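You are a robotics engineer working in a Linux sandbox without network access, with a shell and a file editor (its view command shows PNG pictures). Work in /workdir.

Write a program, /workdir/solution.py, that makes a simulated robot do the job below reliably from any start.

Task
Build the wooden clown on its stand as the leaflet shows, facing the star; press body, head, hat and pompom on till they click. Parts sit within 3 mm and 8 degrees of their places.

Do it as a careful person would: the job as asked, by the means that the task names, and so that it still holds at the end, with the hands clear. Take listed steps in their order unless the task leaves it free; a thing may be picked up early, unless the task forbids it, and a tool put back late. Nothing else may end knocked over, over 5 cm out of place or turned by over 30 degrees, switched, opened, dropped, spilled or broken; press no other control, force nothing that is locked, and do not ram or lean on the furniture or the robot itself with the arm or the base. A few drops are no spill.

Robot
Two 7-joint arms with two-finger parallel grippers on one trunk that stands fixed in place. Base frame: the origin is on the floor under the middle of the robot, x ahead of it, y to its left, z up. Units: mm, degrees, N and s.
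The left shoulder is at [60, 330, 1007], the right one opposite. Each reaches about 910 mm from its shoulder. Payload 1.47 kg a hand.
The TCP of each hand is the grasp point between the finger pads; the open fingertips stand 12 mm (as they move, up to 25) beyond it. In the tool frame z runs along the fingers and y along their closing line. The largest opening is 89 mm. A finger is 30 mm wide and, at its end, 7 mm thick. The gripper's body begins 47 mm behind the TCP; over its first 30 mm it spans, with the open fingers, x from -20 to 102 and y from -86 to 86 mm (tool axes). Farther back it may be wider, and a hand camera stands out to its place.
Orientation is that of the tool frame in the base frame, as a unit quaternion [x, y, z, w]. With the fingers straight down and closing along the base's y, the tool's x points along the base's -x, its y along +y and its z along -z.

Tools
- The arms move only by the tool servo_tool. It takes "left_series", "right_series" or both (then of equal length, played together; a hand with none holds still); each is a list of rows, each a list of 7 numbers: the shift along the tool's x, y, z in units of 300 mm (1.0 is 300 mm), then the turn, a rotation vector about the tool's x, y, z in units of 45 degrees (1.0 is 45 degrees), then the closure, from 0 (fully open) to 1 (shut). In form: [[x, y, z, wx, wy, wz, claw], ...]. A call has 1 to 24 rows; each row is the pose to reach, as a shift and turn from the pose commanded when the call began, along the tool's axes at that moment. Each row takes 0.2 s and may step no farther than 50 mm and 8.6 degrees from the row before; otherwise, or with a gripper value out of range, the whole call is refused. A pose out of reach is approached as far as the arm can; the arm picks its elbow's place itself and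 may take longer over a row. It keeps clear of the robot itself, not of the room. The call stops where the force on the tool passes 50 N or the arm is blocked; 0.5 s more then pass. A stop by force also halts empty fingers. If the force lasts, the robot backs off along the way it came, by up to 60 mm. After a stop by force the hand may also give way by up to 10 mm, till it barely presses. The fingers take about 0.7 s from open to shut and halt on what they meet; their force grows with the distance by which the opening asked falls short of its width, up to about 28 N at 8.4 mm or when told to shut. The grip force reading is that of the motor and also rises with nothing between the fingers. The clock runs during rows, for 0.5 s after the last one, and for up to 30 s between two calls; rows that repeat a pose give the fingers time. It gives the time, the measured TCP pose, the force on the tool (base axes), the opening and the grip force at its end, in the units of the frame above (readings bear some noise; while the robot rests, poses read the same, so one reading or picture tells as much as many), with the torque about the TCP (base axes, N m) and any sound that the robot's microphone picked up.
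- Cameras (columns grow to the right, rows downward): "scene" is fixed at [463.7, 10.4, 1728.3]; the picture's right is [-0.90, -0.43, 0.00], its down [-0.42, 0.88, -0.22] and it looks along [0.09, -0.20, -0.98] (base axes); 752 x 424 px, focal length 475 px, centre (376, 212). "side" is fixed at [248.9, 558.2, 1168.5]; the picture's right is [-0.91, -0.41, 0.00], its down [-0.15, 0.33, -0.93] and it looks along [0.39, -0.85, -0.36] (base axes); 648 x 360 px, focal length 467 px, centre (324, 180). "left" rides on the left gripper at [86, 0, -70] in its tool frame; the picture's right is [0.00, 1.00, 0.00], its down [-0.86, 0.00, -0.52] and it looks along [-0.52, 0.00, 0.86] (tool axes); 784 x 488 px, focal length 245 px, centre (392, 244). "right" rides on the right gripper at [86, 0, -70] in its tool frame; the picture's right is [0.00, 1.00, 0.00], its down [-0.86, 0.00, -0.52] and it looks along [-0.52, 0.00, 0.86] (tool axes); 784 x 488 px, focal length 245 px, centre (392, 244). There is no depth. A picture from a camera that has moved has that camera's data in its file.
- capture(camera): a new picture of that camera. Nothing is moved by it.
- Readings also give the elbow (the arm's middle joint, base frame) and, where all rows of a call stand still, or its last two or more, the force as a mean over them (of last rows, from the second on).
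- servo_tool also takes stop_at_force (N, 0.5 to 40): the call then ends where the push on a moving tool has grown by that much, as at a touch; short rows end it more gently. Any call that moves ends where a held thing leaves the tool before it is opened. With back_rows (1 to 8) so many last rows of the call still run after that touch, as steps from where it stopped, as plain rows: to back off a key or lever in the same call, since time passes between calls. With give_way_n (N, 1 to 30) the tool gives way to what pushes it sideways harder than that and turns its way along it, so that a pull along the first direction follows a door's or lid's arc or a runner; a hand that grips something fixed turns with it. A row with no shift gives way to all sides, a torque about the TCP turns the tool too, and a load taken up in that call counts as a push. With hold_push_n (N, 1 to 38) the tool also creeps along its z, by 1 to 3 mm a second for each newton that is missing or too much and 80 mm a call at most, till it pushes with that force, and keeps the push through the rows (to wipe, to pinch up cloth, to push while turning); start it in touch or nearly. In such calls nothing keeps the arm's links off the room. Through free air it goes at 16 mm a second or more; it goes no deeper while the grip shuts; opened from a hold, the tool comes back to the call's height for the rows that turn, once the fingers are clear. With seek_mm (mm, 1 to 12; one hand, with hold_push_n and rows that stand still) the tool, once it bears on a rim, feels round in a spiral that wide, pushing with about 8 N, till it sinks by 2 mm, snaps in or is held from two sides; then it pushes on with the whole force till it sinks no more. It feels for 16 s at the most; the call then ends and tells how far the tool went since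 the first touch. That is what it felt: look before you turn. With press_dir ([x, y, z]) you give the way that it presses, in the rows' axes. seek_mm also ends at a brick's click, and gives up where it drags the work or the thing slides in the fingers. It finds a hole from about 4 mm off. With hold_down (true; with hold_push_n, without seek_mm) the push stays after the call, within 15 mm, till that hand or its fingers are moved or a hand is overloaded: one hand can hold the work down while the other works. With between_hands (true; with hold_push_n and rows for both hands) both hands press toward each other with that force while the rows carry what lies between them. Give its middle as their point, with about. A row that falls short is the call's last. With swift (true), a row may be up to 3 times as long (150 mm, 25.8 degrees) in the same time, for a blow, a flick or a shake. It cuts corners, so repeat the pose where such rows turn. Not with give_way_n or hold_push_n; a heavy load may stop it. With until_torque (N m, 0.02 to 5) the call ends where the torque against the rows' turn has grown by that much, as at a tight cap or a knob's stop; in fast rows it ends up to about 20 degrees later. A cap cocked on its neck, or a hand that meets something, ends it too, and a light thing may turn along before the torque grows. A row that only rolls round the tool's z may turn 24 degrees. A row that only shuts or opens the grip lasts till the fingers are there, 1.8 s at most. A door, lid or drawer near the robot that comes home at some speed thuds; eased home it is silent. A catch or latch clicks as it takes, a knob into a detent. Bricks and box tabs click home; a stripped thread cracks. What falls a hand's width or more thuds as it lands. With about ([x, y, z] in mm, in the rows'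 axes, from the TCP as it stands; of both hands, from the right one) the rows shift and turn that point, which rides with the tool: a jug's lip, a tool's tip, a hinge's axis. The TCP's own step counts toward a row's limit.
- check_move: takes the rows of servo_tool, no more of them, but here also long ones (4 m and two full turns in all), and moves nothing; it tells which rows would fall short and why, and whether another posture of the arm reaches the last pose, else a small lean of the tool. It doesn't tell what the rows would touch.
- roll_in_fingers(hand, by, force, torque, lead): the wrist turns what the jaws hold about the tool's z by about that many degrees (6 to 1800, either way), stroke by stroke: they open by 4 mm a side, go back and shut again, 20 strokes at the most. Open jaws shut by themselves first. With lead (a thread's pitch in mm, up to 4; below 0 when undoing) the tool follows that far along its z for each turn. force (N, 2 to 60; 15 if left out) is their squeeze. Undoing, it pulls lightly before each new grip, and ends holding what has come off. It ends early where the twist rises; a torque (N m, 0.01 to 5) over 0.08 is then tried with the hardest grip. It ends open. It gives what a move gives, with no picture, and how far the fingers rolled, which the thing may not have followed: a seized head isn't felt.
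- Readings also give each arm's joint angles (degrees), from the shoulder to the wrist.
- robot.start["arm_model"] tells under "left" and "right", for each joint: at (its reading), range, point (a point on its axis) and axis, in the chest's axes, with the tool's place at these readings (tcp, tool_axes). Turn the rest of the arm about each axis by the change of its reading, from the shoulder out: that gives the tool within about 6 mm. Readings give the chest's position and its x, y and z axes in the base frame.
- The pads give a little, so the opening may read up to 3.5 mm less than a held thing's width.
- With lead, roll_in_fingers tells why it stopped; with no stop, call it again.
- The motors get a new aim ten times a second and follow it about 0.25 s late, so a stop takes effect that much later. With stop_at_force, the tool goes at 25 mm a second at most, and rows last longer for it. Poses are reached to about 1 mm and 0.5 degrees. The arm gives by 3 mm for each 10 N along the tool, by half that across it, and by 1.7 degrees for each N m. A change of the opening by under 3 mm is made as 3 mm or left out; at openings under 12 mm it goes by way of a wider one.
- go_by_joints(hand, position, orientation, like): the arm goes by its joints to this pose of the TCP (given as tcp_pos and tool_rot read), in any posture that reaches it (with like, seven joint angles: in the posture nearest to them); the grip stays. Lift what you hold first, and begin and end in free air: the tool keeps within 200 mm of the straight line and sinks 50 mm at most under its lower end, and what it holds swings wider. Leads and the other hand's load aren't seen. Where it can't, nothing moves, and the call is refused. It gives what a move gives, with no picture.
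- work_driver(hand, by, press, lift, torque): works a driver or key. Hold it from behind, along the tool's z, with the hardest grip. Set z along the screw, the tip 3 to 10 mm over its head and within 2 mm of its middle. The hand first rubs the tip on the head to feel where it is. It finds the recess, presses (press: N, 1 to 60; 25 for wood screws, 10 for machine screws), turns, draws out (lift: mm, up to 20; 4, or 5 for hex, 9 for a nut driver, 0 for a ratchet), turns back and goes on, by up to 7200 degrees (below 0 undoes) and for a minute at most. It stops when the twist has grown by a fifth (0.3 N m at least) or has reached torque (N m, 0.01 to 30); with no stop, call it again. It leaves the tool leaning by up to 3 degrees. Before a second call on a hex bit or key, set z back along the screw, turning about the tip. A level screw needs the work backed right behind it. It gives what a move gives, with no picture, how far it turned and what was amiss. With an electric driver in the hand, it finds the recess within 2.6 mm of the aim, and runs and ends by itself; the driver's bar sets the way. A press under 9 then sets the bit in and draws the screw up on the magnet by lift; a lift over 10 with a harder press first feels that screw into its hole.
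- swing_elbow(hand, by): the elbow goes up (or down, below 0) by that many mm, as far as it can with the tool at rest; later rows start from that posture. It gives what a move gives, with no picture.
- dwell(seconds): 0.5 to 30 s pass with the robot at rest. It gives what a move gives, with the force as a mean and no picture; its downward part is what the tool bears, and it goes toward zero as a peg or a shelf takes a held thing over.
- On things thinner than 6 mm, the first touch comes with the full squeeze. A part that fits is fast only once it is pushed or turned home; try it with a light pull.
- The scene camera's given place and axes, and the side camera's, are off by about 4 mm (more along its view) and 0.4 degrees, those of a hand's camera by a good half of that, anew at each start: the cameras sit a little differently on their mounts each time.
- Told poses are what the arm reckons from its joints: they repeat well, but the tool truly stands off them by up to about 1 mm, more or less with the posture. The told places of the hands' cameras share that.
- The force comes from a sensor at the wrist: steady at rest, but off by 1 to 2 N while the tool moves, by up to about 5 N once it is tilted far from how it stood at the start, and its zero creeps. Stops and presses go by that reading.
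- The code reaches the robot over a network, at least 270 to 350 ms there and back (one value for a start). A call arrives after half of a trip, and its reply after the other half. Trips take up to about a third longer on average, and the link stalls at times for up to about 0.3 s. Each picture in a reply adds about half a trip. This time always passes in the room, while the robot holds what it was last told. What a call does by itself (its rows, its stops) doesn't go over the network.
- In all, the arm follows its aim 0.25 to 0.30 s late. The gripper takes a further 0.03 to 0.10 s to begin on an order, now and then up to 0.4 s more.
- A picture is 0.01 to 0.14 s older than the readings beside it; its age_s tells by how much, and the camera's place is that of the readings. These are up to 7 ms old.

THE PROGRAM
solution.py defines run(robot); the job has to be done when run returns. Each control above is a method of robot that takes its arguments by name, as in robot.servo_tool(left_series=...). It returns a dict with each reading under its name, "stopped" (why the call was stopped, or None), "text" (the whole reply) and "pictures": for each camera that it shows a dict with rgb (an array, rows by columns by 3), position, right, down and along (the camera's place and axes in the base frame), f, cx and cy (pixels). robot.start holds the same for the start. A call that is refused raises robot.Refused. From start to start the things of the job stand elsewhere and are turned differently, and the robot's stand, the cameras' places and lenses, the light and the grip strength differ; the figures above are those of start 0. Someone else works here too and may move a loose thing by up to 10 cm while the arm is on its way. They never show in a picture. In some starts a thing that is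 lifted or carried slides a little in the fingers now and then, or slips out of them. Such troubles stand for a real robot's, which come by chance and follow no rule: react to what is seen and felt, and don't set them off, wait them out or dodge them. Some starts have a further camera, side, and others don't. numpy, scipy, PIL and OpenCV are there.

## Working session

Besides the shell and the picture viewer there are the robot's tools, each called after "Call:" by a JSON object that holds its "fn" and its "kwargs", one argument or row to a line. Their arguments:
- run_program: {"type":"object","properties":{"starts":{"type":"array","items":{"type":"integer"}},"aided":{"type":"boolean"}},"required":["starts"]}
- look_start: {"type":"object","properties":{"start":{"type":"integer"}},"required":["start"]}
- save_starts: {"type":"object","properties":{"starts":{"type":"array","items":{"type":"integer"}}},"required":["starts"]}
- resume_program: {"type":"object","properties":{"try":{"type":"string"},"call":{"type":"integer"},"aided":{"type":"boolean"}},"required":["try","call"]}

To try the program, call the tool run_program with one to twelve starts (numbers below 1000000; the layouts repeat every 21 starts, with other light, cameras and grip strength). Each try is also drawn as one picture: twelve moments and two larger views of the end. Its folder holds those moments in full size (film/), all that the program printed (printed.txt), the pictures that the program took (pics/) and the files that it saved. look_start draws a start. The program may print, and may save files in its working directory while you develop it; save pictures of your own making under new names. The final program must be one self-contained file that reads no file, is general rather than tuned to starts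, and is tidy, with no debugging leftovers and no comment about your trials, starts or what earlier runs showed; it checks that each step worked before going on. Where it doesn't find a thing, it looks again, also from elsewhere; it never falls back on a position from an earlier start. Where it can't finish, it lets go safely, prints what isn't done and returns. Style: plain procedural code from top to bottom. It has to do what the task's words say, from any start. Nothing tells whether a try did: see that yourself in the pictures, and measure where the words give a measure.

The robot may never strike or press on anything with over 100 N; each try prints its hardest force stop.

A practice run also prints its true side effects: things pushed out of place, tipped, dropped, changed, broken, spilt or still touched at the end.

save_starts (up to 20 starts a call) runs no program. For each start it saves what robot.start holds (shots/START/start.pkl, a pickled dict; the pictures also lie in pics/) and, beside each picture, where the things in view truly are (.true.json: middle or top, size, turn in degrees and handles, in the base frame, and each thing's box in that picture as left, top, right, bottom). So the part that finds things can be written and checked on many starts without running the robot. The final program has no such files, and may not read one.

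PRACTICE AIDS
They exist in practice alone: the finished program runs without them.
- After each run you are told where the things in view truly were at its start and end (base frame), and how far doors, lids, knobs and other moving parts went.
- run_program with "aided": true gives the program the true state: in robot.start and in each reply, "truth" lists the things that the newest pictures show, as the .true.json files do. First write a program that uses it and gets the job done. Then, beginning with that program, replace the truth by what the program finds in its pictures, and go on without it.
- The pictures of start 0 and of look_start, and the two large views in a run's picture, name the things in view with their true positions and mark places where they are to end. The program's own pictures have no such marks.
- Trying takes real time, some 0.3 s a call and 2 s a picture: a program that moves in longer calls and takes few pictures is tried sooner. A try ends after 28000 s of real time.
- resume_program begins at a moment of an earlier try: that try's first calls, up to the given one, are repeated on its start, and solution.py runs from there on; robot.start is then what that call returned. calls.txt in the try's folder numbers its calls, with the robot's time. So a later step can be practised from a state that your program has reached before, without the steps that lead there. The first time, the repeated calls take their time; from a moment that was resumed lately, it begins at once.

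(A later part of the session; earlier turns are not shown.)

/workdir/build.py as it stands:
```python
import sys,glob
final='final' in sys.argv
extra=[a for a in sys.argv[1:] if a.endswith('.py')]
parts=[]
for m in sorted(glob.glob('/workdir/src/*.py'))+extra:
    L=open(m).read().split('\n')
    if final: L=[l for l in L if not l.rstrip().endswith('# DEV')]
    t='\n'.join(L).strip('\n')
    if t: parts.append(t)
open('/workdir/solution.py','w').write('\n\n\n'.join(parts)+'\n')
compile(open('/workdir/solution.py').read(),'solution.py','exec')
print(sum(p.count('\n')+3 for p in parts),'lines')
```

```bash
cd /workdir && ls -la | head -120; for d in src_0*; do echo $d $(ls $d | wc -l); done; find runs -type f | wc -l; find runs -type f | sed 's/.*\.//' | sort | uniq -c; for d in runs/*; do n=$(find $d -type f | wc -l); [ $n -gt 0 ] && echo -n "$d:$n "; done
```

```text
total 464
drwxr-xr-x  24 agent agent   4096 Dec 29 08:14 .
drwxr-xr-x  22 root  root    4096 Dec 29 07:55 ..
drwxr-xr-x   2 agent agent   4096 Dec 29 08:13 __pycache__
-rw-r--r--   1 agent agent   3019 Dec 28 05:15 ba_dev.py
-rw-r--r--   1 agent agent    850 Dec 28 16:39 bal.py
-rw-r--r--   1 agent agent   2397 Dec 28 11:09 bench.py
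-rw-r--r--   1 agent agent    499 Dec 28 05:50 build.py
-rw-r--r--   1 agent agent   1444 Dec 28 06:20 calfit.py
-rw-r--r--   1 agent agent    594 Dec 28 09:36 crop.py
-rw-r--r--   1 agent agent    550 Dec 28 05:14 crops.py
-rw-r--r--   1 agent agent   7696 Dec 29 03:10 dev.py
-rw-r--r--   1 agent agent   1169 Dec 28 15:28 drops.py
-rw-r--r--   1 agent agent   1364 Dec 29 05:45 e.py
-rw-r--r--   1 agent agent   4594 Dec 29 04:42 e1.py
-rw-r--r--   1 agent agent    420 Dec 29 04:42 e2.py
-rw-r--r--   1 agent agent    416 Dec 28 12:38 e3.py
-rw-r--r--   1 agent agent   2986 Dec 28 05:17 e4.py
-rw-r--r--   1 agent agent   3949 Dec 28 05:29 e5.py
-rw-r--r--   1 agent agent    630 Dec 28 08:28 ed.py
-rw-r--r--   1 agent agent   1149 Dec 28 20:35 feet.py
-rw-r--r--   1 agent agent    891 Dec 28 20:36 gaps.py
-rw-r--r--   1 agent agent    888 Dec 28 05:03 geo.py
-rw-r--r--   1 agent agent   3189 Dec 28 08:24 groups.py
-rw-r--r--   1 agent agent    976 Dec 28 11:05 hard.py
-rw-r--r--   1 agent agent   2735 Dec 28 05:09 kin.py
-rw-r--r--   1 agent agent   1139 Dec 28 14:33 lean.py
-rwxr-xr-x   1 agent agent    614 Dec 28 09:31 lg
-rw-r--r--   1 agent agent   2206 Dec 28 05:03 lib0.py
-rw-r--r--   1 agent agent    792 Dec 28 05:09 lib1.py
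-rw-r--r--   1 agent agent   2235 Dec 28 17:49 mkexp.py
-rw-r--r--   1 agent agent    568 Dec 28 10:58 mkroom.py
-rw-r--r--   1 agent agent    324 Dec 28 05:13 mont.py
drwxr-xr-x   2 agent agent   4096 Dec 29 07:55 pics
-rw-r--r--   1 agent agent    745 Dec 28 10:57 pom.py
-rw-r--r--   1 agent agent   1065 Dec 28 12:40 pom2.py
-rw-r--r--   1 agent agent   1561 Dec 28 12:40 pom3.py
-rwxr-xr-x   1 agent agent    103 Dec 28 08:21 py
-rw-r--r--   1 agent agent    434 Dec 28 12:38 raw.py
drwxr-xr-x   2 agent agent   4096 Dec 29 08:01 rooms
drwxr-xr-x 182 agent agent   4096 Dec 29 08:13 runs
-rw-r--r--   1 agent agent    781 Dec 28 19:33 seats.py
-rw-r--r--   1 agent agent   4845 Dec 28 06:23 shapefit.py
-rw-r--r--   1 agent agent   3389 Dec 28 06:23 shapes.tpl
-rw-r--r--   1 agent agent   1231 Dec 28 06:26 shapevals.pkl
drwxr-xr-x  22 agent agent   4096 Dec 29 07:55 shots
-rw-r--r--   1 agent agent    534 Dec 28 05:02 show_truth.py
-rw-r--r--   1 agent agent 156952 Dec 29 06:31 solution.py
drwxr-xr-x   2 agent agent   4096 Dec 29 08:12 src
drwxr-xr-x   2 agent agent   4096 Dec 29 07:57 src_014
drwxr-xr-x   2 agent agent   4096 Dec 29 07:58 src_015
drwxr-xr-x   2 agent agent   4096 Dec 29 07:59 src_016
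drwxr-xr-x   2 agent agent   4096 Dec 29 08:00 src_017
drwxr-xr-x   2 agent agent   4096 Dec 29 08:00 src_018
drwxr-xr-x   2 agent agent   4096 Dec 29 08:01 src_019
drwxr-xr-x   2 agent agent   4096 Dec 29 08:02 src_020
drwxr-xr-x   2 agent agent   4096 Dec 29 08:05 src_024
drwxr-xr-x   2 agent agent   4096 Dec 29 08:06 src_025_before
drwxr-xr-x   2 agent agent   4096 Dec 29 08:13 src_029
drwxr-xr-x   2 agent agent   4096 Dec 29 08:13 src_030
drwxr-xr-x   2 agent agent   4096 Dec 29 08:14 src_032
drwxr-xr-x   2 agent agent   4096 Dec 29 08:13 src_034
drwxr-xr-x   2 agent agent   4096 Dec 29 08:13 src_035
drwxr-xr-x   2 agent agent   4096 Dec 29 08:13 src_036
drwxr-xr-x   3 agent agent   4096 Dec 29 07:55 start0
-rw-r--r--   1 agent agent    890 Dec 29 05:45 t1.py
-rw-r--r--   1 agent agent    825 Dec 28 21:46 t_sw.py
-rw-r--r--   1 agent agent   3512 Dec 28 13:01 tp.py
-rw-r--r--   1 agent agent   1190 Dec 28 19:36 unused.py
-rw-r--r--   1 agent agent    794 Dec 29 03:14 v.py
-rw-r--r--   1 agent agent    526 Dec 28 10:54 when.py
-rw-r--r--   1 agent agent   2373 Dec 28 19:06 x1.py
-rw-r--r--   1 agent agent    338 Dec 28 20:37 x2.py
-rw-r--r--   1 agent agent   1722 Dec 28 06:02 x_collect.py
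-rw-r--r--   1 agent agent    129 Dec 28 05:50 x_survey.py
src_014 12
src_015 12
src_016 12
src_017 12
src_018 12
src_019 12
src_020 12
src_024 12
src_025_before 12
src_029 0
src_030 0
src_032 0
src_034 0
src_035 0
src_036 0
40710
    238 json
  19875 pkl
  20202 png
    101 py
    294 txt
runs/002_start0:24 runs/003_start0:48 runs/004_start12:106 runs/005_start12:194 runs/006_start12:124 runs/007_start13:29 runs/007_start2:29 runs/008_start10:31 runs/008_start11:30 runs/008_start14:30 runs/008_start7:31 runs/008_start8:30 runs/009_start0:165 runs/009_start7:162 runs/010_start12:265 runs/011_start12:4 runs/012_start12:4 runs/013_start0:625 runs/013_start12:469 runs/014_start0:449 runs/014_start12:645 runs/014_start3:343 runs/014_start4:155 runs/014_start5:273 runs/014_start7:411 runs/015_start0:485 runs/015_start1:335 runs/015_start10:715 runs/015_start12:185 runs/015_start2:469 runs/015_start3:527 runs/015_start4:261 runs/015_start5:467 runs/015_start6:517 runs/015_start7:347 runs/015_start8:279 runs/015_start9:481 runs/016_start1:467 runs/016_start10:899 runs/016_start11:385 runs/016_start12:489 runs/016_start13:517 runs/016_start20:849 runs/016_start3:595 runs/016_start4:561 runs/016_start7:491 runs/016_start8:493 runs/017_start10:777 runs/017_start11:513 runs/017_start14:499 runs/017_start15:565 runs/017_start16:433 runs/017_start17:595 runs/017_start18:629 runs/017_start19:585 runs/017_start20:505 runs/017_start5:481 runs/018_start24:527 runs/018_start28:609 runs/018_start31:373 runs/018_start34:543 runs/018_start35:177 runs/018_start37:215 runs/018_start39:557 runs/018_start41:479 runs/019_start42:545 runs/019_start43:487 runs/019_start44:41 runs/019_start46:481 runs/019_start47:531 runs/019_start48:523 runs/019_start50:455 runs/019_start51:491 runs/019_start53:501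 runs/019_start54:467 runs/020_start31:571 runs/020_start35:481 runs/020_start37:595 runs/020_start44:563 runs/020_start45:597 runs/020_start49:469 runs/020_start52:481 runs/020_start57:545 runs/020_start59:481 runs/020_start61:549 runs/021_start44:141 runs/022_start44:153 runs/023_start44:165 runs/024_start100:497 runs/024_start101:553 runs/024_start102:585 runs/024_start103:519 runs/024_start104:509 runs/024_start105:483 runs/024_start106:541 runs/024_start107:477 runs/024_start108:529 runs/024_start109:505 runs/025_start102:19 runs/026_start102:311 runs/027_start102:317 
```

```bash
cd /workdir && cp solution.py /tmp/final_037.py && ./py build.py final && cmp solution.py /tmp/final_037.py && echo same && cp solution.py final_037.py && cp src/*.py src_036/ && rm -rf runs/00* runs/01* runs/020_* && du -sh runs && sed -n 1,180p src/g_hands.py
```

```text
3004 lines
same
1.8G	runs
# ---------------------------------------------------------------- keeping track of things

STAND_LEEWAY = (np.eye(3), (2, 2, 0.3), (0.05, 0.05, 2))
CARRIER_LEEWAY = (np.eye(3), (1.5, 1.5, 1), (0.7, 0.7, 2))
PLACED_LEEWAY = (np.eye(3), (1, 1, 1.5), (2, 2, 8))
TOP_LEEWAY = (np.eye(3), (2, 2, 1), (4, 4, 3))
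TOP = ('head', 'hair', 'hat', 'pompom')                         # these lean together on the neck
MARKED = (*SPINS, 'pompom')                                     # only small marks show how these lie
PLAIN = ('stand', 'shoe', 'body', 'head', 'arm', 'balloon')     # these show a sharp outline from all sides


def the(kind):
    return next(thing for thing in THINGS if thing['kind'] == kind)


def placed_things():
    return [thing for thing in THINGS if 'seat' in thing]


def is_missing(thing):
    """Whether the last fit showed that a thing is not where it was thought to be."""
    least = 0.55 if thing['kind'] == 'stand' else 0.42 if thing['kind'] in PLAIN else 0.3
    return thing['shown'] >= 25 and thing['support'] < least


def misfit(kind, pose, place):
    """How far a part is off a place: sideways, upward, tilted, and turned about the upright."""
    off = invert(place) @ pose
    if kind in TWO_SIDED and off[2, 2] < 0:
        off = off @ flip(kind)
    return length(off[:2, 3]), off[2, 3], angle_between(off[:3, 2], UP), 0.0 if kind in ROUND else heading(off[:3, 0])


def aligned(kind, place, pose):
    """A place, turned as a round part already is."""
    if kind not in ROUND:
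        return place
    place = place @ flip(kind) if kind in TWO_SIDED and pose[2, 2] < 0 else place
    return place @ frame(rotation=turn('Z', to_vector(place[:3, :3].T @ pose[:3, :3])[2]))


def place_of(kind, seat):
    """Where a seat is now: on what carries it, and turned as the stand has it."""
    carrier = the(STEPS[kind]['carrier'])
    if carrier['kind'] in SLABS:
        return carrier['pose'] @ seat
    return frame((carrier['pose'] @ invert(carrier['seat']) @ seat)[:3, 3], (the('stand')['pose'] @ seat)[:3, :3])


def views_of(spot, slopes, things=()):
    """Close pictures of a spot from several sides, each at its own angle from straight down."""
    pictures = []
    for hand in sorted(HANDS, key=lambda hand: length(spot - ARMS[hand]['pivots'][0])):
        if ARMS[hand]['load'] is None and len(pictures) < len(slopes):
            park(OTHER[hand])
            for i, slope in list(enumerate(slopes))[len(pictures):]:
                azimuth = heading(spot - ARMS[hand]['pivots'][0]) + (-45, 45, 0)[i % 3]
                try:
                    pictures.append(watch(hand, spot, aim(azimuth, slope)[:, 2], things, pictures))
                except NoWay:
                    break
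    return pictures


def clown_so_far():
    """The stand with all that is on it as one thing, and the things besides."""
    stand = the('stand')
    on_it = [thing for thing in known_things() if 'seat' in thing]
    return joined('clown', [stand] + on_it, MODELS['stand']['middle']), known_things(stand, *on_it)


def is_there(thing, pictures):
    """Fits a thing to new pictures, if it is about where it was; tells whether it is.

    As the stand is often hidden, it is judged with all that is on it.
    """
    axes, shifts, turns = leeway_at_rest(thing)
    leeway = (axes, np.minimum(shifts, (4, 4, 0.4)), np.minimum(turns, (1.5, 1.5, 6)))
    finds = [(dict(thing), known_things(thing))] + ([clown_so_far()] if thing['kind'] == 'stand' else [])
    for find, around in finds:
        fit(pictures, [find], [leeway], around, anchor=pictures[0]['hand'])
    log('still there?', thing['kind'], 'support %.2f of %d moved' % (find['support'], find['shown']), centre_of(finds[0][0]) - centre_of(thing), to_vector(finds[0][0]['pose'][:3, :3] @ thing['pose'][:3, :3].T), truth_error(finds[0][0]))  # DEV
    if is_missing(find) or length(centre_of(find) - centre_of(thing)) > 8:
        return False
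    former, thing['pose'] = thing['pose'], finds[0][0]['pose']
    if thing['kind'] == 'stand':
        move_stand(former)
    return True


def check_presence(thing, picture):
    if not is_there(thing, [picture]):
        thing.update(lost='seat' not in thing, looked=False)
        raise Setback('the %s is not where it was' % thing['kind'])


def move_stand(former, but=()):
    """Carries the placed parts along with the stand."""
    for thing in placed_things():
        if all(thing is not other for other in but):
            thing['pose'] = the('stand')['pose'] @ invert(former) @ thing['pose']


def inspect(part):
    """Looks closely at how a loose part lies."""
    kind = part['kind']
    slopes = (62, 62, 62) if kind == 'shoe' else (55, 55, 10)[:2 + (kind in MARKED)]
    pictures = views_of(centre_of(part), slopes, [part])
    part['looked'] = True
    if pictures:
        around = known_things(part)
        rival = look_for(pictures, kind, around, centre_of(part), 25, anywhere=True)
        best = refine(pictures, dict(part), around)
        if rival and rival['score'] > best['score'] + 0.05 * (kind not in LYING):
            best = rival
        if kind in LYING:
            best = best_spin(pictures, best, around, MODELS[kind]['rests'])
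        if kind == 'pompom':
            best['pose'] = set_on_table(kind, np.eye(3), centre_of(best), anywhere=True)
            turn_to_tufts(pictures, refine(pictures, best, around), around, 0.5 if part.get('fallen') else 1.0)
            refine(pictures, best, around)
        best = settle(pictures, best, around)
        part.update(pose=best['pose'], score=best['score'], lost=best['score'] < SURE[kind] - 0.3)
        log('inspected', kind, 'score %.2f' % best['score'], truth_error(part))  # DEV


def search(thing, pictures, near, reach):
    """Looks for a lost thing in some pictures, and closer at doubtful finds; tells whether it is found."""
    kind, around = thing['kind'], known_things(thing)
    for _ in range(3):
        finds = []
        for anywhere in (False, True):
            finds += filter(None, [look_for(pictures, kind, around, near, reach, anywhere, 10)])
            if finds and finds[0]['score'] > SURE[kind] and not thing.get('fallen'):
                break
        find = max(finds, key=lambda find: find['score'] + 0.05 * (find['pose'][2, 2] > 0.999), default=None)
        if find is None or find['score'] < SURE[kind] - 0.55:
            break
        around.append(dict(find))
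        if find['score'] < SURE[kind]:
            THINGS.append(find)
            try:
                inspect(find)
            finally:
                THINGS.pop()
        if find['score'] > SURE[kind] - 0.2:
            log('found again', kind, centre_of(find), 'score %.2f' % find['score'], truth_error(find))  # DEV
            thing.update(pose=find['pose'], score=find['score'], lost=False, looked=find.get('looked', False))
            if 'seat' in thing and misfit(kind, thing['pose'], place_of(kind, thing['seat']))[0] > 4:
                del thing['seat']
            return True
    return False


def search_stand(stand, pictures, near, reach):
    """Looks for the stand with all that is on it, or else for its plate alone; tells whether it is found."""
    former, around = stand['pose'], clown_so_far()[1]
    for kind in ('clown', 'stand'):
        find = look_for(pictures, kind, around, near, reach, seeds=8)
        if find and find['score'] > SURE[kind] - 0.3:
            stand.update(pose=find['pose'], lost=False)
            log('found again stand as', kind, centre_of(find), 'score %.2f' % find['score'], truth_error(stand))  # DEV
            move_stand(former)
            return True
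    return False


def lid_over(thing):
    """Points that cover wherever a lost thing may be by now, but leave the hands a way out; and their middle."""
    if thing['pose'] is None:
        return np.zeros((0, 3)), np.zeros(3)
    tall = points_of([thing] + placed_things() * (thing['kind'] == 'stand'))[:, 2].max()
    middle = np.r_[centre_of(thing)[:2], ROOM['top'] + 45 if thing.get('fallen') else tall]
    lid = middle + np.mgrid[-130:131:13, -130:131:13, 0:1].reshape(3, -1).T
    for arm in ARMS.values():
        lid = lid[distance_to(hand_pieces(arm['opening']), apply(invert(arm['pose']), lid)) > 30]
    return lid[length(lid - middle) < 135], middle


def find_again(thing):
```

```bash
cd /workdir && cat src/a_log.py; cat dev.py; cat lg; cat ed.py; cat py
```

```text
import json, time, pickle  # DEV
from PIL import Image  # DEV
np.set_printoptions(precision=1, suppress=True, linewidth=220)  # DEV
DEV = dict(count=0, tag='', t0=time.time())  # DEV
def log(*words): print('[%.0f|%.0f]' % (LINK.get('time', 0), time.process_time()), *words, flush=True, file=DEV.get('out') or DEV.setdefault('out', open('log.txt', 'w')))  # DEV
def remarks(reply): return ' | '.join(l for l in reply['text'].split('\n') if not l.startswith(('left_', 'right_', 'chest', 'time', 'truth')))[:400]  # DEV
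def keep(picture, shot):  # DEV
    DEV['count'] += 1  # DEV
    picture['name'] = name = 'p%03d' % DEV['count']  # DEV
    DEV['truth'] = shot.get('truth')  # DEV
    Image.fromarray(picture['raw']).save(name + '.png', compress_level=1)  # DEV
    state = dict(hand=picture['hand'], told=picture['told'], pose=picture['pose'], f=picture['f'], centre=picture['centre'], truth=shot.get('truth'), tag=DEV['tag'], time=LINK['time'],  # DEV
                 arms={h: {k: ARMS[h].get(k) for k in ('pose', 'opening', 'joints', 'mount', 'table', 'grip')} for h in HANDS},  # DEV
                 things=[{k: v for k, v in t.items() if k in ('kind', 'pose', 'seat', 'lost', 'fallen', 'inspected', 'clicked', 'score', 'fault', 'misses')} for t in THINGS], room={k: v for k, v in ROOM.items() if k != 'clutter'}, loads={h: next((i for i, t in enumerate(THINGS) if t is ARMS[h]['load']), None) for h in HANDS})  # DEV
    pickle.dump(state, open(name + '.pkl', 'wb'))  # DEV
    log('picture', name, picture['hand'], DEV['tag'])  # DEV
KIND = {'doll stand': 'stand', 'clown shoe': 'shoe', 'ankle frill': 'frill', 'striped leg bead': 'bead', 'clown body': 'body', 'clown arm': 'arm', 'neck ruff': 'ruff', 'clown head': 'head', 'yarn hair ring': 'hair', 'clown hat': 'hat', 'pompom': 'pompom', 'wooden balloon': 'balloon'}  # DEV
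def true_of(thing):  # DEV
    here = apply(thing['pose'], MODELS[thing['kind']]['box'][None])[0]  # DEV
    return min([t for t in DEV.get('truth') or [] if KIND.get(t['name']) == thing['kind']], key=lambda t: length(here - t['centre']), default=None), here  # DEV
def truth_error(thing):  # DEV
    t, here = true_of(thing)  # DEV
    if t is None: return ''  # DEV
    return '<err %s tilt %.0f/%.0f yaw %.0f>' % (here - t['centre'], angle_between(thing['pose'][:3, 2], UP), t['tilt'], 0 if thing['kind'] in ROUND else (heading(thing['pose'][:3, 0]) - t['yaw'] + 180) % 360 - 180)  # DEV
def true_seat(thing):  # DEV
    t, s = true_of(thing)[0], true_of(the('stand'))[0]  # DEV
    if t is None or s is None: return ''  # DEV
    return '%s size %s tilt %s yaw %.0f' % ((np.array(t['centre']) - np.r_[s['centre'][:2], 740]) @ turn('Z', s['yaw']), t['size'], t['tilt'], (t['yaw'] - s['yaw'] + 180) % 360 - 180)  # DEV
import sys,glob,json,pickle,time,os
for m in sorted(glob.glob('/workdir/src/*.py')): exec(compile(open(m).read(),m,'exec'))
from PIL import Image
DEV['out']=sys.stdout
np.set_printoptions(precision=2,suppress=True,linewidth=220)
KIND={'doll stand':'stand','clown shoe':'shoe','ankle frill':'frill','striped leg bead':'bead','clown body':'body','clown arm':'arm','neck ruff':'ruff','clown head':'head','yarn hair ring':'hair','clown hat':'hat','pompom':'pompom','wooden balloon':'balloon'}
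build_models(); build_colour_table(); ROOM['top']=740.
def sheet(ims,cols,out='/tmp/a.png'):
    h,w=ims[0].shape[:2]
    W=np.zeros((h*((len(ims)+cols-1)//cols),w*cols,3),np.uint8)
    for k,i in enumerate(ims): W[(k//cols)*h:(k//cols+1)*h,(k%cols)*w:(k%cols+1)*w]=i
    Image.fromarray(W).save(out)
def show(pic,things,around=(),half=None,size=360,ctr=None,label=''):
    P=centre_of(things[0]) if ctr is None else ctr
    half=half or MODELS[things[0]['kind']]['radius']*1.25+3
    uv,d=project(pic,P); r=half*pic['f']/d; k=size/2/r
    A=np.array([[1/k,0,uv[0]-r-.5+.5/k],[0,1/k,uv[1]-r-.5+.5/k]])
    im=np.clip(cv2.warpAffine(pic['rgb']*[1.05,1.15,1.2],A,(size,size),flags=cv2.INTER_CUBIC|cv2.WARP_INVERSE_MAP),0,255).astype(np.uint8)
    for t in things:
        line=outline(pic,MODELS[t['kind']]['pieces'],t['pose'],bodies_in(pic,[o for o in [*things,*around] if o is not t]))
        if line is None: continue
        off,fitn=find_edges(pic,line,2)
        for p,n,o,f in zip(line['pixels'],line['normals'],off*line['coarse'],fitn):
            a=(p-uv+r)*k; b=(p+n*o-uv+r)*k
            cv2.circle(im,(int(a[0]),int(a[1])),1,(255,0,255),-1)
            if f>0.12: cv2.line(im,(int(a[0]),int(a[1])),(int(b[0]),int(b[1])),(0,255,0),1)
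    if label: cv2.putText(im,label,(3,14),0,0.45,(0,0,0),3); cv2.putText(im,label,(3,14),0,0.45,(255,255,255),1)
    return im
def classes(pic):
    pal=np.array([(90,120,140),(255,255,255),(20,20,20),(255,0,0),(0,60,255),(255,255,0),(200,130,60),(0,220,100)],float)
    P=MODELS["colours"][pic["index"]][...,:8]
    im=P@pal+(1-P.sum(2,keepdims=True))*[255,0,255]
    im[~pic['clear']]*=0.6
    return im.clip(0,255).astype(np.uint8)
def oldpic(f,h='right',corr=None,table=None):
    c=json.load(open(f.replace('.png','.json')))
    T=frame(c['position'],Rotation.from_matrix(np.array([c['right'],c['down'],c['along']]).T).as_matrix())
    hands=[]
    for k in HANDS:
        tool=T@invert(CAMERA_MOUNT) if k==h else frame(c[k+'_tcp_pos'],Rotation.from_quat(c[k+'_tool_rot']).as_matrix())
        hands.append((hand_pieces(c[k+'_width'])[:10 if k==h else 99],tool))
    p=dict(raw=np.array(Image.open(f).convert('RGB')),pose=T if corr is None else T@corr,f=c['f'],centre=np.array([c['cx'],c['cy']],float),hand=h,hands=hands,doubt=0.4,truth=c.get('truth',[]),name=f)
    develop(p,table_colour([p]) if table is None else table)
    return p
def loadpic(f,table=None):
    s=pickle.load(open(f.replace('.png','.pkl'),'rb'))
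    p=dict(raw=np.array(Image.open(f.replace('.pkl','.png')).convert('RGB')),told=s['told'],pose=s['pose'],f=s['f'],centre=s['centre'],hand=s['hand'],doubt=0.4,truth=s['truth'],name=f,state=s,
      hands=[(hand_pieces(s['arms'][h]['opening'])[:10 if h==s['hand'] else None],s['arms'][h]['pose']) for h in HANDS])
    if table is None: table=s['arms'][s['hand']]['table']
    if table is not None: develop(p,table)
    return p
def loadsurvey(run,cal=True):
    n=int(run.split('start')[-1])%21
    load_arms(pickle.load(open(f'/workdir/shots/{n%20}/start.pkl','rb')))
    ps=[loadpic(f) for f in sorted(glob.glob(f'/workdir/runs/{run}/p0*.png'))[:12]]
    ROOM.update(top=740.0, front=490.0, wall=-480.0, leaflet=([0],[845.0]), clutter=np.zeros((0, 3)))
    for h in HANDS: ARMS[h]['table']=table_colour([p for p in ps if p['hand']==h])
    for p in ps: develop(p,ARMS[p['hand']]['table'])
    for h in HANDS: ARMS[h]['mount']=np.eye(4)
    for p in ps: p['pose']=p['told']
    if cal:
        fit(ps,[],[],reaches=(16,10,6,3,2),calibrate=True)
        measure_room(ps)
    truth={}
    for p in ps:
        for t in p['truth'] or []: truth[(t['name'],tuple(t['centre']))]=t
    return ps,[dict(t,kind=KIND[t['name']]) for t in truth.values() if t['name'] in KIND]
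RUNS=['007_start2','007_start13','008_start7','008_start8','008_start10','008_start11','008_start14']
def mvec(h): return np.r_[ARMS[h]['mount'][:3,3],to_vector(ARMS[h]['mount'][:3,:3])]
def truepose(t,sign=1):
    R=turn('ZX',t['yaw'],sign*t['tilt']); k=t['kind']
    return frame(np.array(t['centre'])-R@MODELS[k]['box'],R)
def load12(run,pat):
    ps=[]
    for f in sorted(glob.glob(f'/workdir/runs/{run}_start12/{pat}.png')):
        p=oldpic(f,table=TABLE12); p['told']=p['pose']; p['pose']=p['told']@ARMS['right']['mount']
        p['truth']=[dict(t,kind=KIND[t['name']]) for t in p['truth'] if t['name'] in KIND]
        ps.append(p)
    return ps
def init12():
    global TABLE12
    load_arms(pickle.load(open('/workdir/shots/12/start.pkl','rb')))
    TABLE12=table_colour([oldpic(f) for f in glob.glob('/workdir/runs/004_start12/*_0.png')])
    ps=load12('004','*_0')[:8]
    fit(ps,[],[],reaches=(16,10,6,3,2),calibrate=True)
def loadclose(run):
    """survey + close pictures, things from truth; returns list of scenes (pictures, thing, around)"""
    ps,tr=loadsurvey(run)
    things=[dict(kind=t['kind'],pose=truepose(t),truth=t) for t in tr]
    for f in sorted(glob.glob(f'/workdir/runs/{run}/p0*.png'))[12:]:
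        p=loadpic(f); p['pose']=p['told']@ARMS[p['hand']]['mount']; ps.append(p)
    for t in things:
        t['pics']=[p for p in ps if any(x['name']==t['truth']['name'] and x['centre']==t['truth']['centre'] for x in p['truth']) and within(p,project(p,centre_of(t))[0],10) and project(p,centre_of(t))[1]<230]
        t['pics'].sort(key=lambda p:(p['state']['tag']!=t['kind'],project(p,centre_of(t))[1]))
    return ps,things
def boxc(t): return apply(t['pose'],MODELS[t['kind']]['box'][None])[0]
def restore(run,name):
    """state at a picture"""
    n=int(run.split('start')[-1])%21
    load_arms(pickle.load(open(f'/workdir/shots/{n%20}/start.pkl','rb')))
    s=pickle.load(open(f'/workdir/runs/{run}/{name}.pkl','rb'))
    ROOM.update(s['room'],clutter=np.zeros((0,3))); THINGS[:]=[dict(t) for t in s['things']]
    for h in HANDS:
        ARMS[h].update({k:v for k,v in s['arms'][h].items() if v is not None}); ARMS[h]['parked']=inverse(h,PARKING[h])[0][0]
        ARMS[h]['load']=None if s['loads'][h] is None else THINGS[s['loads'][h]]
        ARMS[h].setdefault('width',ARMS[h]['opening'])
    DEV['truth']=s['truth']
    return s
def pics(run,*ns): return [loadpic(f'/workdir/runs/{run}/p{n:03d}.png') for n in ns]
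def restore_room(run,name):
    s=restore(run,name); ROOM.update(pickle.load(open(f'/workdir/rooms/{run}.pkl','rb'))['room']); return s
def room_map(scale=1.6,extra=()):
    im=np.full((int(480*scale),int(1000*scale),3),255,np.uint8)
    def px(p): return np.c_[(400-p[:,1])*scale,(920-p[:,0])*scale].astype(int)
    def dots(p,c):
        for (u,v),cc in zip(px(p),np.broadcast_to(c,(len(p),3))): cv2.circle(im,(u,v),2,tuple(map(int,cc)),-1)
    c=ROOM['clutter']; c=c[np.argsort(c[:,2])]; dots(c,np.c_[np.clip((c[:,2]-740)*2.2,0,255),0*c[:,2]+120,255-np.clip((c[:,2]-740)*2.2,0,255)])
    dots(points_of(known_things()),(0,0,0))
    ys=np.arange(-600,400,2.); dots(np.c_[np.interp(ys,*ROOM['leaflet']),ys],(0,200,0))
    for p,c in extra: dots(p,c)
    return im
def add_clutter(run):
    n=int(run.split('start')[-1])%21
    f=[f for f in sorted(glob.glob('/workdir/rooms/*.pkl')) if int(f.split('start')[-1][:-4])%21==n]
    ROOM['clutter']=pickle.load(open(f[0],'rb'))['room']['clutter'] if f else np.zeros((0,3))
#!/bin/bash
# lg RUN [level] [from] [to] : compact view of a dev log. level 0: key events; 1: + fits; 2: all
f=runs/$1/log.txt; lv=${2:-0}; a=${3:-0}; b=${4:-99999}
awk -v a=$a -v b=$b -F'[][|]' '{ if ($0 ~ /^\[[0-9]+\|/) t=$2+0; if (t>=a && t<=b) print }' $f | case $lv in
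0) grep -E "\] (==|SETBACK|EXCEPTION|SEAT|pressed|STOPPED|HEARD|found again)|^[^[]" | sed -E 's/width [0-9.]+//; s/size \[[^]]*\] //; s/  +/ /g' | cut -c1-170;;
1) grep -v -E "\] (hop|picture|  candidate|glide|watch|refused|  rival|  settle)" | sed -E 's/spread \[.*//; s/  +/ /g' | cut -c1-230;;
*) sed -E 's/  +/ /g' | cut -c1-260;;
esac
def sub(f,old,new,n=1):
    p='/workdir/src/'+f+'.py'; s=open(p).read()
    assert s.count(old)>=1,('missing',f,old[:70])
    assert n==0 or s.count(old)==n,('count',s.count(old),f,old[:70])
    open(p,'w').write(s.replace(old,new))
def func(f,name,new):
    """replace a whole top-level function (new may hold several, or be empty)"""
    import re
    p='/workdir/src/'+f+'.py'; s=open(p).read()
    m=re.search(r'^def %s\(.*?(?=\n\n\n|\Z)'%name,s,re.S|re.M); assert m,name
    new=new.strip('\n')
    s=s[:m.start()]+new+s[m.end():] if new else s[:m.start()]+s[m.end():].lstrip('\n')
    open(p,'w').write(s.rstrip('\n')+'\n')
#!/bin/bash
OMP_NUM_THREADS=1 OPENBLAS_NUM_THREADS=1 PYTHONPATH=$PYTHONPATH:/workdir exec python3 "$@"
```

```bash
cd /workdir && sed -n 1,130p src/c_vision2.py; sed -n 225,290p src/c_vision2.py
```

```text
# ---------------------------------------------------------------- finding things

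SEARCH_ORDER = ('rack', 'stand', 'balloon', 'body', 'head', 'ruff', 'hair', 'hat', 'shoe', 'shoe', 'arm', 'arm',
                'bead', 'bead', 'frill', 'frill', 'pompom')
SURE = dict(rack=1.3, stand=1.1, balloon=1.4, body=1.35, head=1.3, ruff=1.35, hair=1.45, hat=1.1, shoe=1.45, arm=1.35,
            bead=1.1, frill=1.15, pompom=1.35, clown=1.1)       # scores from which a find is beyond doubt
LYING = ('body', 'head', 'arm')
SLABS = ('stand', 'clown', 'rack')       # the clown is the stand with all that is on it
MAIN_COLOURS = dict(rack=[WOOD], stand=[DARK], balloon=[GREEN], body=[BLUE], head=[WHITE], ruff=[WHITE], hair=[RED],
                    hat=[BLUE, YELLOW, WOOD], shoe=[RED], arm=[YELLOW], bead=[BLUE, YELLOW, WOOD], frill=[WHITE],
                    pompom=[WHITE, DARK], clown=[DARK])


def likeness(pictures, kind, poses):
    """How well a part at each of these poses agrees with the colours in and round its image."""
    model = MODELS[kind]
    points = apply(poses, model['probes']).astype(np.float32)
    normals = (model['normals'] @ np.swapaxes(poses[:, :3, :3], 1, 2)).astype(np.float32)
    main = MODELS['colours'][:, MAIN_COLOURS[kind]].sum(1)
    inner, inner_count, outer, outer_count = 0, 0.05, 0, 0.05
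    for picture in pictures:
        facing = (unit(picture['pose'][:3, 3] - points) * normals).sum(-1)
        index, seen = index_at(picture, points)
        weight = seen * np.maximum(facing, 0) * model['weights']
        agreement = MODELS['colours'][index, model['colours']]
        if len(MAIN_COLOURS[kind]) > 1:
            agreement = 0.4 * agreement + 0.6 * main[index]
        inner = inner + (weight * (agreement - 0.7 * MODELS['colours'][index, TABLE])).sum(1)
        inner_count = inner_count + weight.sum(1)
        index, seen = index_at(picture, points + (3 + 4 * (kind in SLABS)) * normals)
        weight = seen * (np.abs(facing) < 0.3) * model['weights']
        outer = outer + (weight * (main[index] - 0.5 * MODELS['colours'][index, TABLE])).sum(1)
        outer_count = outer_count + weight.sum(1)
    middles = apply(poses, model['middle'][None])[:, 0]
    on_table = (middles[:, 0] > ROOM['front'] - 10) & (edge_gap(middles) > 3)
    return np.where(on_table, inner / inner_count - 0.5 * outer / outer_count, -1)


def ground(points):
    """The height at which things rest below some points: on the table, the stand's plate or the rack."""
    height = np.full(points.shape[:-1], ROOM['top'])
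    for thing in known_things():
        if thing['kind'] in SLABS:
            size = MODELS[thing['kind']]['pieces'][0]['corners'].max(0)
            local = (points - thing['pose'][:3, 3]) @ thing['pose'][:3, :2]
            height[(np.abs(local) < size[:2] - 1.5).all(-1)] = ROOM['top'] + size[2]
    return height


def set_on_table(kind, rotations, middles, lifts=0.0, anywhere=False):
    """Poses with these rotations, the part's middle over these spots and its lowest point on the table or ground."""
    model = MODELS[kind]
    poses = frame(middles - rotations @ model['middle'], rotations)
    hull = apply(poses, model['hull'])
    poses[..., 2, 3] += lifts + ((ground(hull) if anywhere else ROOM['top']) - hull[..., 2]).max(-1)
    return poses


def view_past(picture, things, anywhere):
    """A picture without some known things; in a search anywhere, the bare plate and rack count as table."""
    bodies, index = list(picture['hands']), picture['index']
    for thing in things:
        pieces = MODELS[thing['kind']]['pieces']
        if anywhere and thing['kind'] in SLABS:
            bare = MODELS['colours'][index, pieces[0]['colours'][0]] > 0.4
            bare &= ~uncovered(picture, [(pieces[:1], thing['pose'])])
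            index, pieces = np.where(bare, colour_index(np.full(3, 128)), index), pieces[1:]
        bodies.append((pieces, thing['pose']))
    return dict(picture, index=index, clear=uncovered(picture, bodies))


def over_table(picture, points):
    """Whether a picture shows some points against the table, not against the floor, the wall or the leaflets."""
    eye = picture['pose'][:3, 3]
    behind = eye + (points - eye) * ((eye[2] - ROOM['top']) / np.maximum(eye[2] - points[..., 2:], 1))
    return (behind[..., 0] > ROOM['front'] + 12) & (edge_gap(behind) > 4.2)


def likely_spots(pictures, kind, height, near, reach, anywhere):
    """Places over the table where the pictures agree on a part's main colours, or on the trim of a ring on edge."""
    front = ROOM['front'] + (8 if anywhere else 20)
    spots = np.mgrid[front:880:4, ROOM['wall']:280:4, height:height + 1].reshape(3, -1).T
    spots = spots[(length(spots[:, :2] - near[:2]) < reach) & (edge_gap(spots) > 6)]
    spots[:, 2] += (ground(spots) - ROOM['top']) * anywhere
    sought = [TRIM] if anywhere and kind in PLEATED else MAIN_COLOURS[kind]
    votes, views = np.zeros(len(spots)), 0.7
    for picture in pictures:
        index, seen = index_at(picture, spots)
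        colours = MODELS['colours'][index]
        if anywhere:
            seen &= over_table(picture, spots) | (colours[:, [WHITE, DARK, WOOD]].sum(1) < 0.5)
        votes, views = votes + seen * colours[:, sought].sum(1), views + seen
    votes, found = votes / views, []
    while len(votes) and votes.max() > 0.2 and len(found) < 40:
        around = length(spots - spots[votes.argmax()])
        close = around < MODELS[kind]['radius']
        found.append(np.average(spots[close], 0, votes[close] ** 3))
        votes[(length(spots - found[-1]) < 0.8 * MODELS[kind]['radius']) | (around < 6)] = 0
    return found


def scatter(kind, spot, rests, count):
    """Rotations and middles of a part resting anyhow near a spot."""
    return (turn('Z', RNG.uniform(0, 360, count)) @ rests[RNG.integers(len(rests), size=count)],
            spot + RNG.normal(0, 0.15 * MODELS[kind]['radius'], (count, 3)))


def anneal(pictures, kind, spot, rests, anywhere):
    """The pose near a spot that best agrees with the pictures: one of rest, unless the part may be leaning."""
    model, leaning = MODELS[kind], anywhere or kind in ('arm', 'balloon')
    count = 150 if len(rests) > 1 else 80
    rotations, middles = scatter(kind, spot, rests, count)
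    lifts = np.full(count, 2.0 * (kind == 'balloon'))
    for scale in np.geomspace(1, 0.1, 12 if len(rests) > 1 else 8):
        poses = set_on_table(kind, rotations, middles, lifts, anywhere)
        scores = likeness(pictures, kind, poses)
        best = np.argsort(-scores)[np.arange(count) % max(2, int(count * 0.2 * scale))]
        fresh = np.arange(count) >= 2
        free = (RNG.random(count) < 0.4) * fresh * leaning
        swings = RNG.normal(0, 20 * scale, (count, 3)) * np.c_[free, free, fresh]
        swings[:, 2] += 180 * fresh * (RNG.random(count) < 0.1)
        rotations = from_vector(swings * [1, 1, 0]) @ turn('Z', swings[:, 2]) @ rotations[best]
        middles = middles[best] + RNG.normal(0, (2 + 0.12 * model['radius']) * scale, (count, 3)) * fresh[:, None]
        lifts = np.maximum(0, lifts[best] + RNG.normal(0, 4 * scale, count) * free)
    return poses[scores.argmax()], scores.max()


def clearance(thing):
    """How high a thing's lowest point is over the ground."""
    hull = apply(thing['pose'], MODELS[thing['kind']]['hull'])
        spins = spins[angle_between(spins[:, :, 1], axes[:, 1]) > 15]
        poses = frame(centre_of(thing) - spins @ MODELS[kind]['middle'], spins)
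        rival = refine(pictures, dict(kind=kind, pose=poses[likeness(pictures, kind, poses).argmax()]), around)
        if rival['score'] < thing['score']:
            break
        thing = rival
    return thing


def settle(pictures, thing, around):
    """Lays a find flat on the ground if it nearly lies so.  A shoe's outline tells which way up it is."""
    kind, axes = thing['kind'], thing['pose'][:3, :3]
    if abs(axes[2, 2]) < 0.94 or kind in ('arm', 'balloon'):
        return thing
    flats = []
    for over in (0, 180)[:1 + (kind == 'shoe')]:
        turned = axes @ turn('Y', over)
        up = np.sign(turned[2, 2]) * UP
        turned = swing_between(turned[:, 2], up) @ turned
        flat = dict(kind=kind, pose=set_on_table(kind, turned, centre_of(thing), anywhere=True))
        flats.append(refine(pictures, flat, around))
    flat = max(flats, key=lambda flat: flat['support'] + 0.015 * flat['pose'][2, 2])
    log('  settle', kind, 'tilt %.0f support %.2f score %.2f ->' % (angle_between(axes[:, 2], UP), thing['support'], thing['score']), ['%.0f %.2f %.2f' % (f['pose'][2, 2], f['support'], f['score']) for f in flats])  # DEV
    return flat if flat['support'] > thing['support'] - 0.07 and flat['score'] > thing['score'] - 0.25 else thing


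def overlap(thing, around):
    """The share of a thing that lies inside other things."""
    points = points_of([thing], 4)
    gaps = [distance_to(MODELS[other['kind']]['core'], apply(invert(other['pose']), points)) for other in around]
    return (np.min(gaps, 0, initial=0) < -1).mean()


def look_for(pictures, kind, around, near=np.zeros(3), reach=np.inf, anywhere=False, seeds=5):
    """The best find of a part among things already known, or None.  A part that may be anywhere may lie anyhow."""
    model = MODELS[kind]
    views = [view_past(picture, around, anywhere) for picture in pictures]
    rests = model['rests'] if anywhere or kind in LYING else np.eye(3)[None]
    main = model['probes'][np.isin(model['colours'], MAIN_COLOURS[kind])]
    height = np.percentile(apply(set_on_table(kind, rests, np.zeros(3)), main)[..., 2], 60)
    spots, finds = [], []
    for spot in likely_spots(views, kind, height, near, reach, anywhere):
        close = sorted((view for view in views if within(view, project(view, spot)[0], 15)),
                       key=lambda view: project(view, spot)[1])[:7]
        if close:
            poses = set_on_table(kind, *scatter(kind, spot, rests, 30), anywhere=anywhere)
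            spots.append((likeness(close, kind, poses).max(), spot, close))
    spots.sort(key=lambda spot: -spot[0])
    candidates = [(*anneal(close, kind, spot, rests, anywhere), close) for _, spot, close in (spots * seeds)[:seeds]]
    candidates.sort(key=lambda candidate: -candidate[1])
    for rank, (pose, score, close) in enumerate(candidates):
        sure = any(find['score'] > SURE[kind] for find in finds)
        if score < 0.15 or sure and (rank > 3 or score < candidates[0][1] - 0.3):
            break
        thing = refine(close, dict(kind=kind, pose=pose), around)
        if thing['support'] > 0.3:
            thing = best_spin(close, thing, around, rests)
            thing = settle(close, thing, around) if anywhere else thing
        finds.append(dict(thing, score=thing['score'] - 3 * max(0, overlap(thing, around) - 0.1)))
    for thing in finds: log('  candidate', kind, centre_of(thing), 'tilt %.0f score %.2f support %.2f' % (angle_between(thing['pose'][:3, 2], UP), thing['score'], thing['support']))  # DEV
    return max(finds, key=lambda thing: thing['score'], default=None)
```

```bash
cd /workdir && ./py build.py
```

```text
3088 lines
```

Call:
{"fn": "run_program", "kwargs": {
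  "starts": [162],
  "aided": true
}}

```text
start 162: the program ran to its end; ended at 1833 s after 1033 calls; force stops 0; side effects: none; picture: runs/038_start162/film.png
truly, at the start (base frame, mm): doll stand middle [677.0, -88.0, 777.0], turned 83.0 degrees; clown shoe middle [634.0, 41.0, 747.0], turned 145.0 degrees; ankle frill middle [530.0, -19.0, 744.0], turned -177.0 degrees; striped leg bead middle [587.0, -159.0, 752.0], turned -102.0 degrees; clown arm middle [651.0, 171.0, 752.0], turned -83.0 degrees; clown shoe middle [651.0, -345.0, 747.0], turned -179.0 degrees; ankle frill middle [557.0, 195.0, 744.0], turned -168.0 degrees; striped leg bead middle [508.0, 53.0, 752.0], turned -98.0 degrees; clown arm middle [849.0, 10.0, 747.0], turned 72.0 degrees; neck ruff middle [764.0, -244.0, 744.0], turned 33.0 degrees; yarn hair ring middle [808.0, -164.0, 744.0], turned 0.0 degrees; wooden balloon middle [725.0, 117.0, 801.0], turned -90.0 degrees; clown body middle [811.0, -344.0, 759.0], turned -93.0 degrees; clown head middle [664.0, -209.0, 756.0], turned 107.0 degrees; clown hat middle [564.0, -273.0, 756.0], turned 72.0 degrees; pompom middle [729.0, 66.0, 748.0], turned 66.0 degrees
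truly, at the end (base frame, mm): doll stand middle [678.0, -86.0, 777.0], turned 84.0 degrees; clown shoe middle [687.0, -102.0, 760.0], turned 84.0 degrees; ankle frill middle [680.0, -71.0, 771.0], turned -123.0 degrees; striped leg bead middle [677.0, -101.0, 787.0], turned 172.0 degrees; clown arm middle [674.0, -123.0, 840.0], turned -98.0 degrees; clown shoe middle [690.0, -72.0, 760.0], turned 84.0 degrees; ankle frill middle [676.0, -101.0, 771.0], turned -160.0 degrees; striped leg bead middle [679.0, -71.0, 787.0], turned -81.0 degrees; clown arm middle [682.0, -49.0, 840.0], turned 83.0 degrees; neck ruff middle [678.0, -86.0, 857.0], turned 137.0 degrees; yarn hair ring middle [678.0, -86.0, 905.0], turned -62.0 degrees; wooden balloon middle [658.0, -40.0, 800.0], turned -131.0 degrees; clown body middle [678.0, -86.0, 837.0], turned 84.0 degrees; clown head middle [681.0, -87.0, 891.0], turned 84.0 degrees; clown hat middle [679.0, -87.0, 926.0], turned -119.0 degrees; pompom middle [679.0, -87.0, 943.0], turned 117.0 degrees
the clown is built
```

```bash
cd /workdir && cp final_037.py solution.py; ./lg 038_start162 0 | sed -n 1,200p | grep -n "arm\|balloon"; grep -n "room" runs/038_start162/log.txt | head -2
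```

```text
26:[714|97] == arm pick left tilt 14 
27:[739|97] == arm pass right tilt 32 
28:[773|103] == arm mount right tilt 32 
29:[826|109] SEAT arm side 1.4 height 2.2 tilt 5.4 spin 1.3 None TRUE [-37.3 0.5 102. ] tilt 10 yaw -178
30:[851|118] == arm shove left tilt 52 width None
31:[905|127] found again arm [841. 13.9 748. ] score 1.66 <err [-0.3 1.1 -0.7] tilt 163/162 yaw 1>
32:[929|134] == arm pick right tilt 43 
33:[961|134] == arm pass left tilt 30 
34:[993|139] == arm mount left tilt 30 
35:[1040|143] SEAT arm side 0.6 height -0.4 tilt 2.4 spin -1.2 None TRUE [ 38.2 0.7 100. ] tilt 6 yaw 0
58:[1561|236] == balloon pick right tilt 41 
59:[1600|236] == balloon mount right tilt 45 
60:[1631|240] SEAT balloon side 0.2 height 0.1 tilt 3.9 spin 0.0 None TRUE [43.7 24.7 60. ] tilt 4 yaw 145
62:[1680|245] SEAT balloon side 0.7 height -0.3 tilt 4.1 spin 0.0 None TRUE [43.7 24.7 60. ] tilt 4 yaw 145
66:[1680|246] SEAT arm side 1.8 height 1.1 tilt 15.6 spin -6.9 sits askew TRUE [-37.5 3.1 100. ] tilt 6 yaw 172
67:[1680|247] SEAT arm side 0.7 height 0.5 tilt 3.1 spin -0.5 None TRUE [ 38.2 -0. 100. ] tilt 6 yaw -2
68:[1710|249] SEAT arm side 0.5 height 0.8 tilt 5.3 spin -7.3 sits askew TRUE [-37.5 3.1 100. ] tilt 6 yaw 172
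69:[1762|255] SEAT arm side 0.1 height 1.3 tilt 4.0 spin -2.3 None TRUE [-37.2 0.1 100. ] tilt 5 yaw 178
72:[1824|262] SEAT balloon side 0.6 height -0.1 tilt 4.2 spin 0.0 None TRUE [43.7 24.7 60. ] tilt 4 yaw 145
76:[1824|264] SEAT arm side 0.6 height 0.7 tilt 3.9 spin -2.3 None TRUE [-37.2 0.1 100. ] tilt 5 yaw 178
77:[1824|264] SEAT arm side 0.5 height 0.5 tilt 4.0 spin -0.6 None TRUE [ 37.2 -0.1 100. ] tilt 6 yaw -1
3:[7|1] route right by [0, np.int32(25), np.int32(5), np.int32(1)] of 110 tries 6 room 20
8:[15|1] route right by [0, np.int32(30), np.int32(1)] of 75 tries 0 room 20
```

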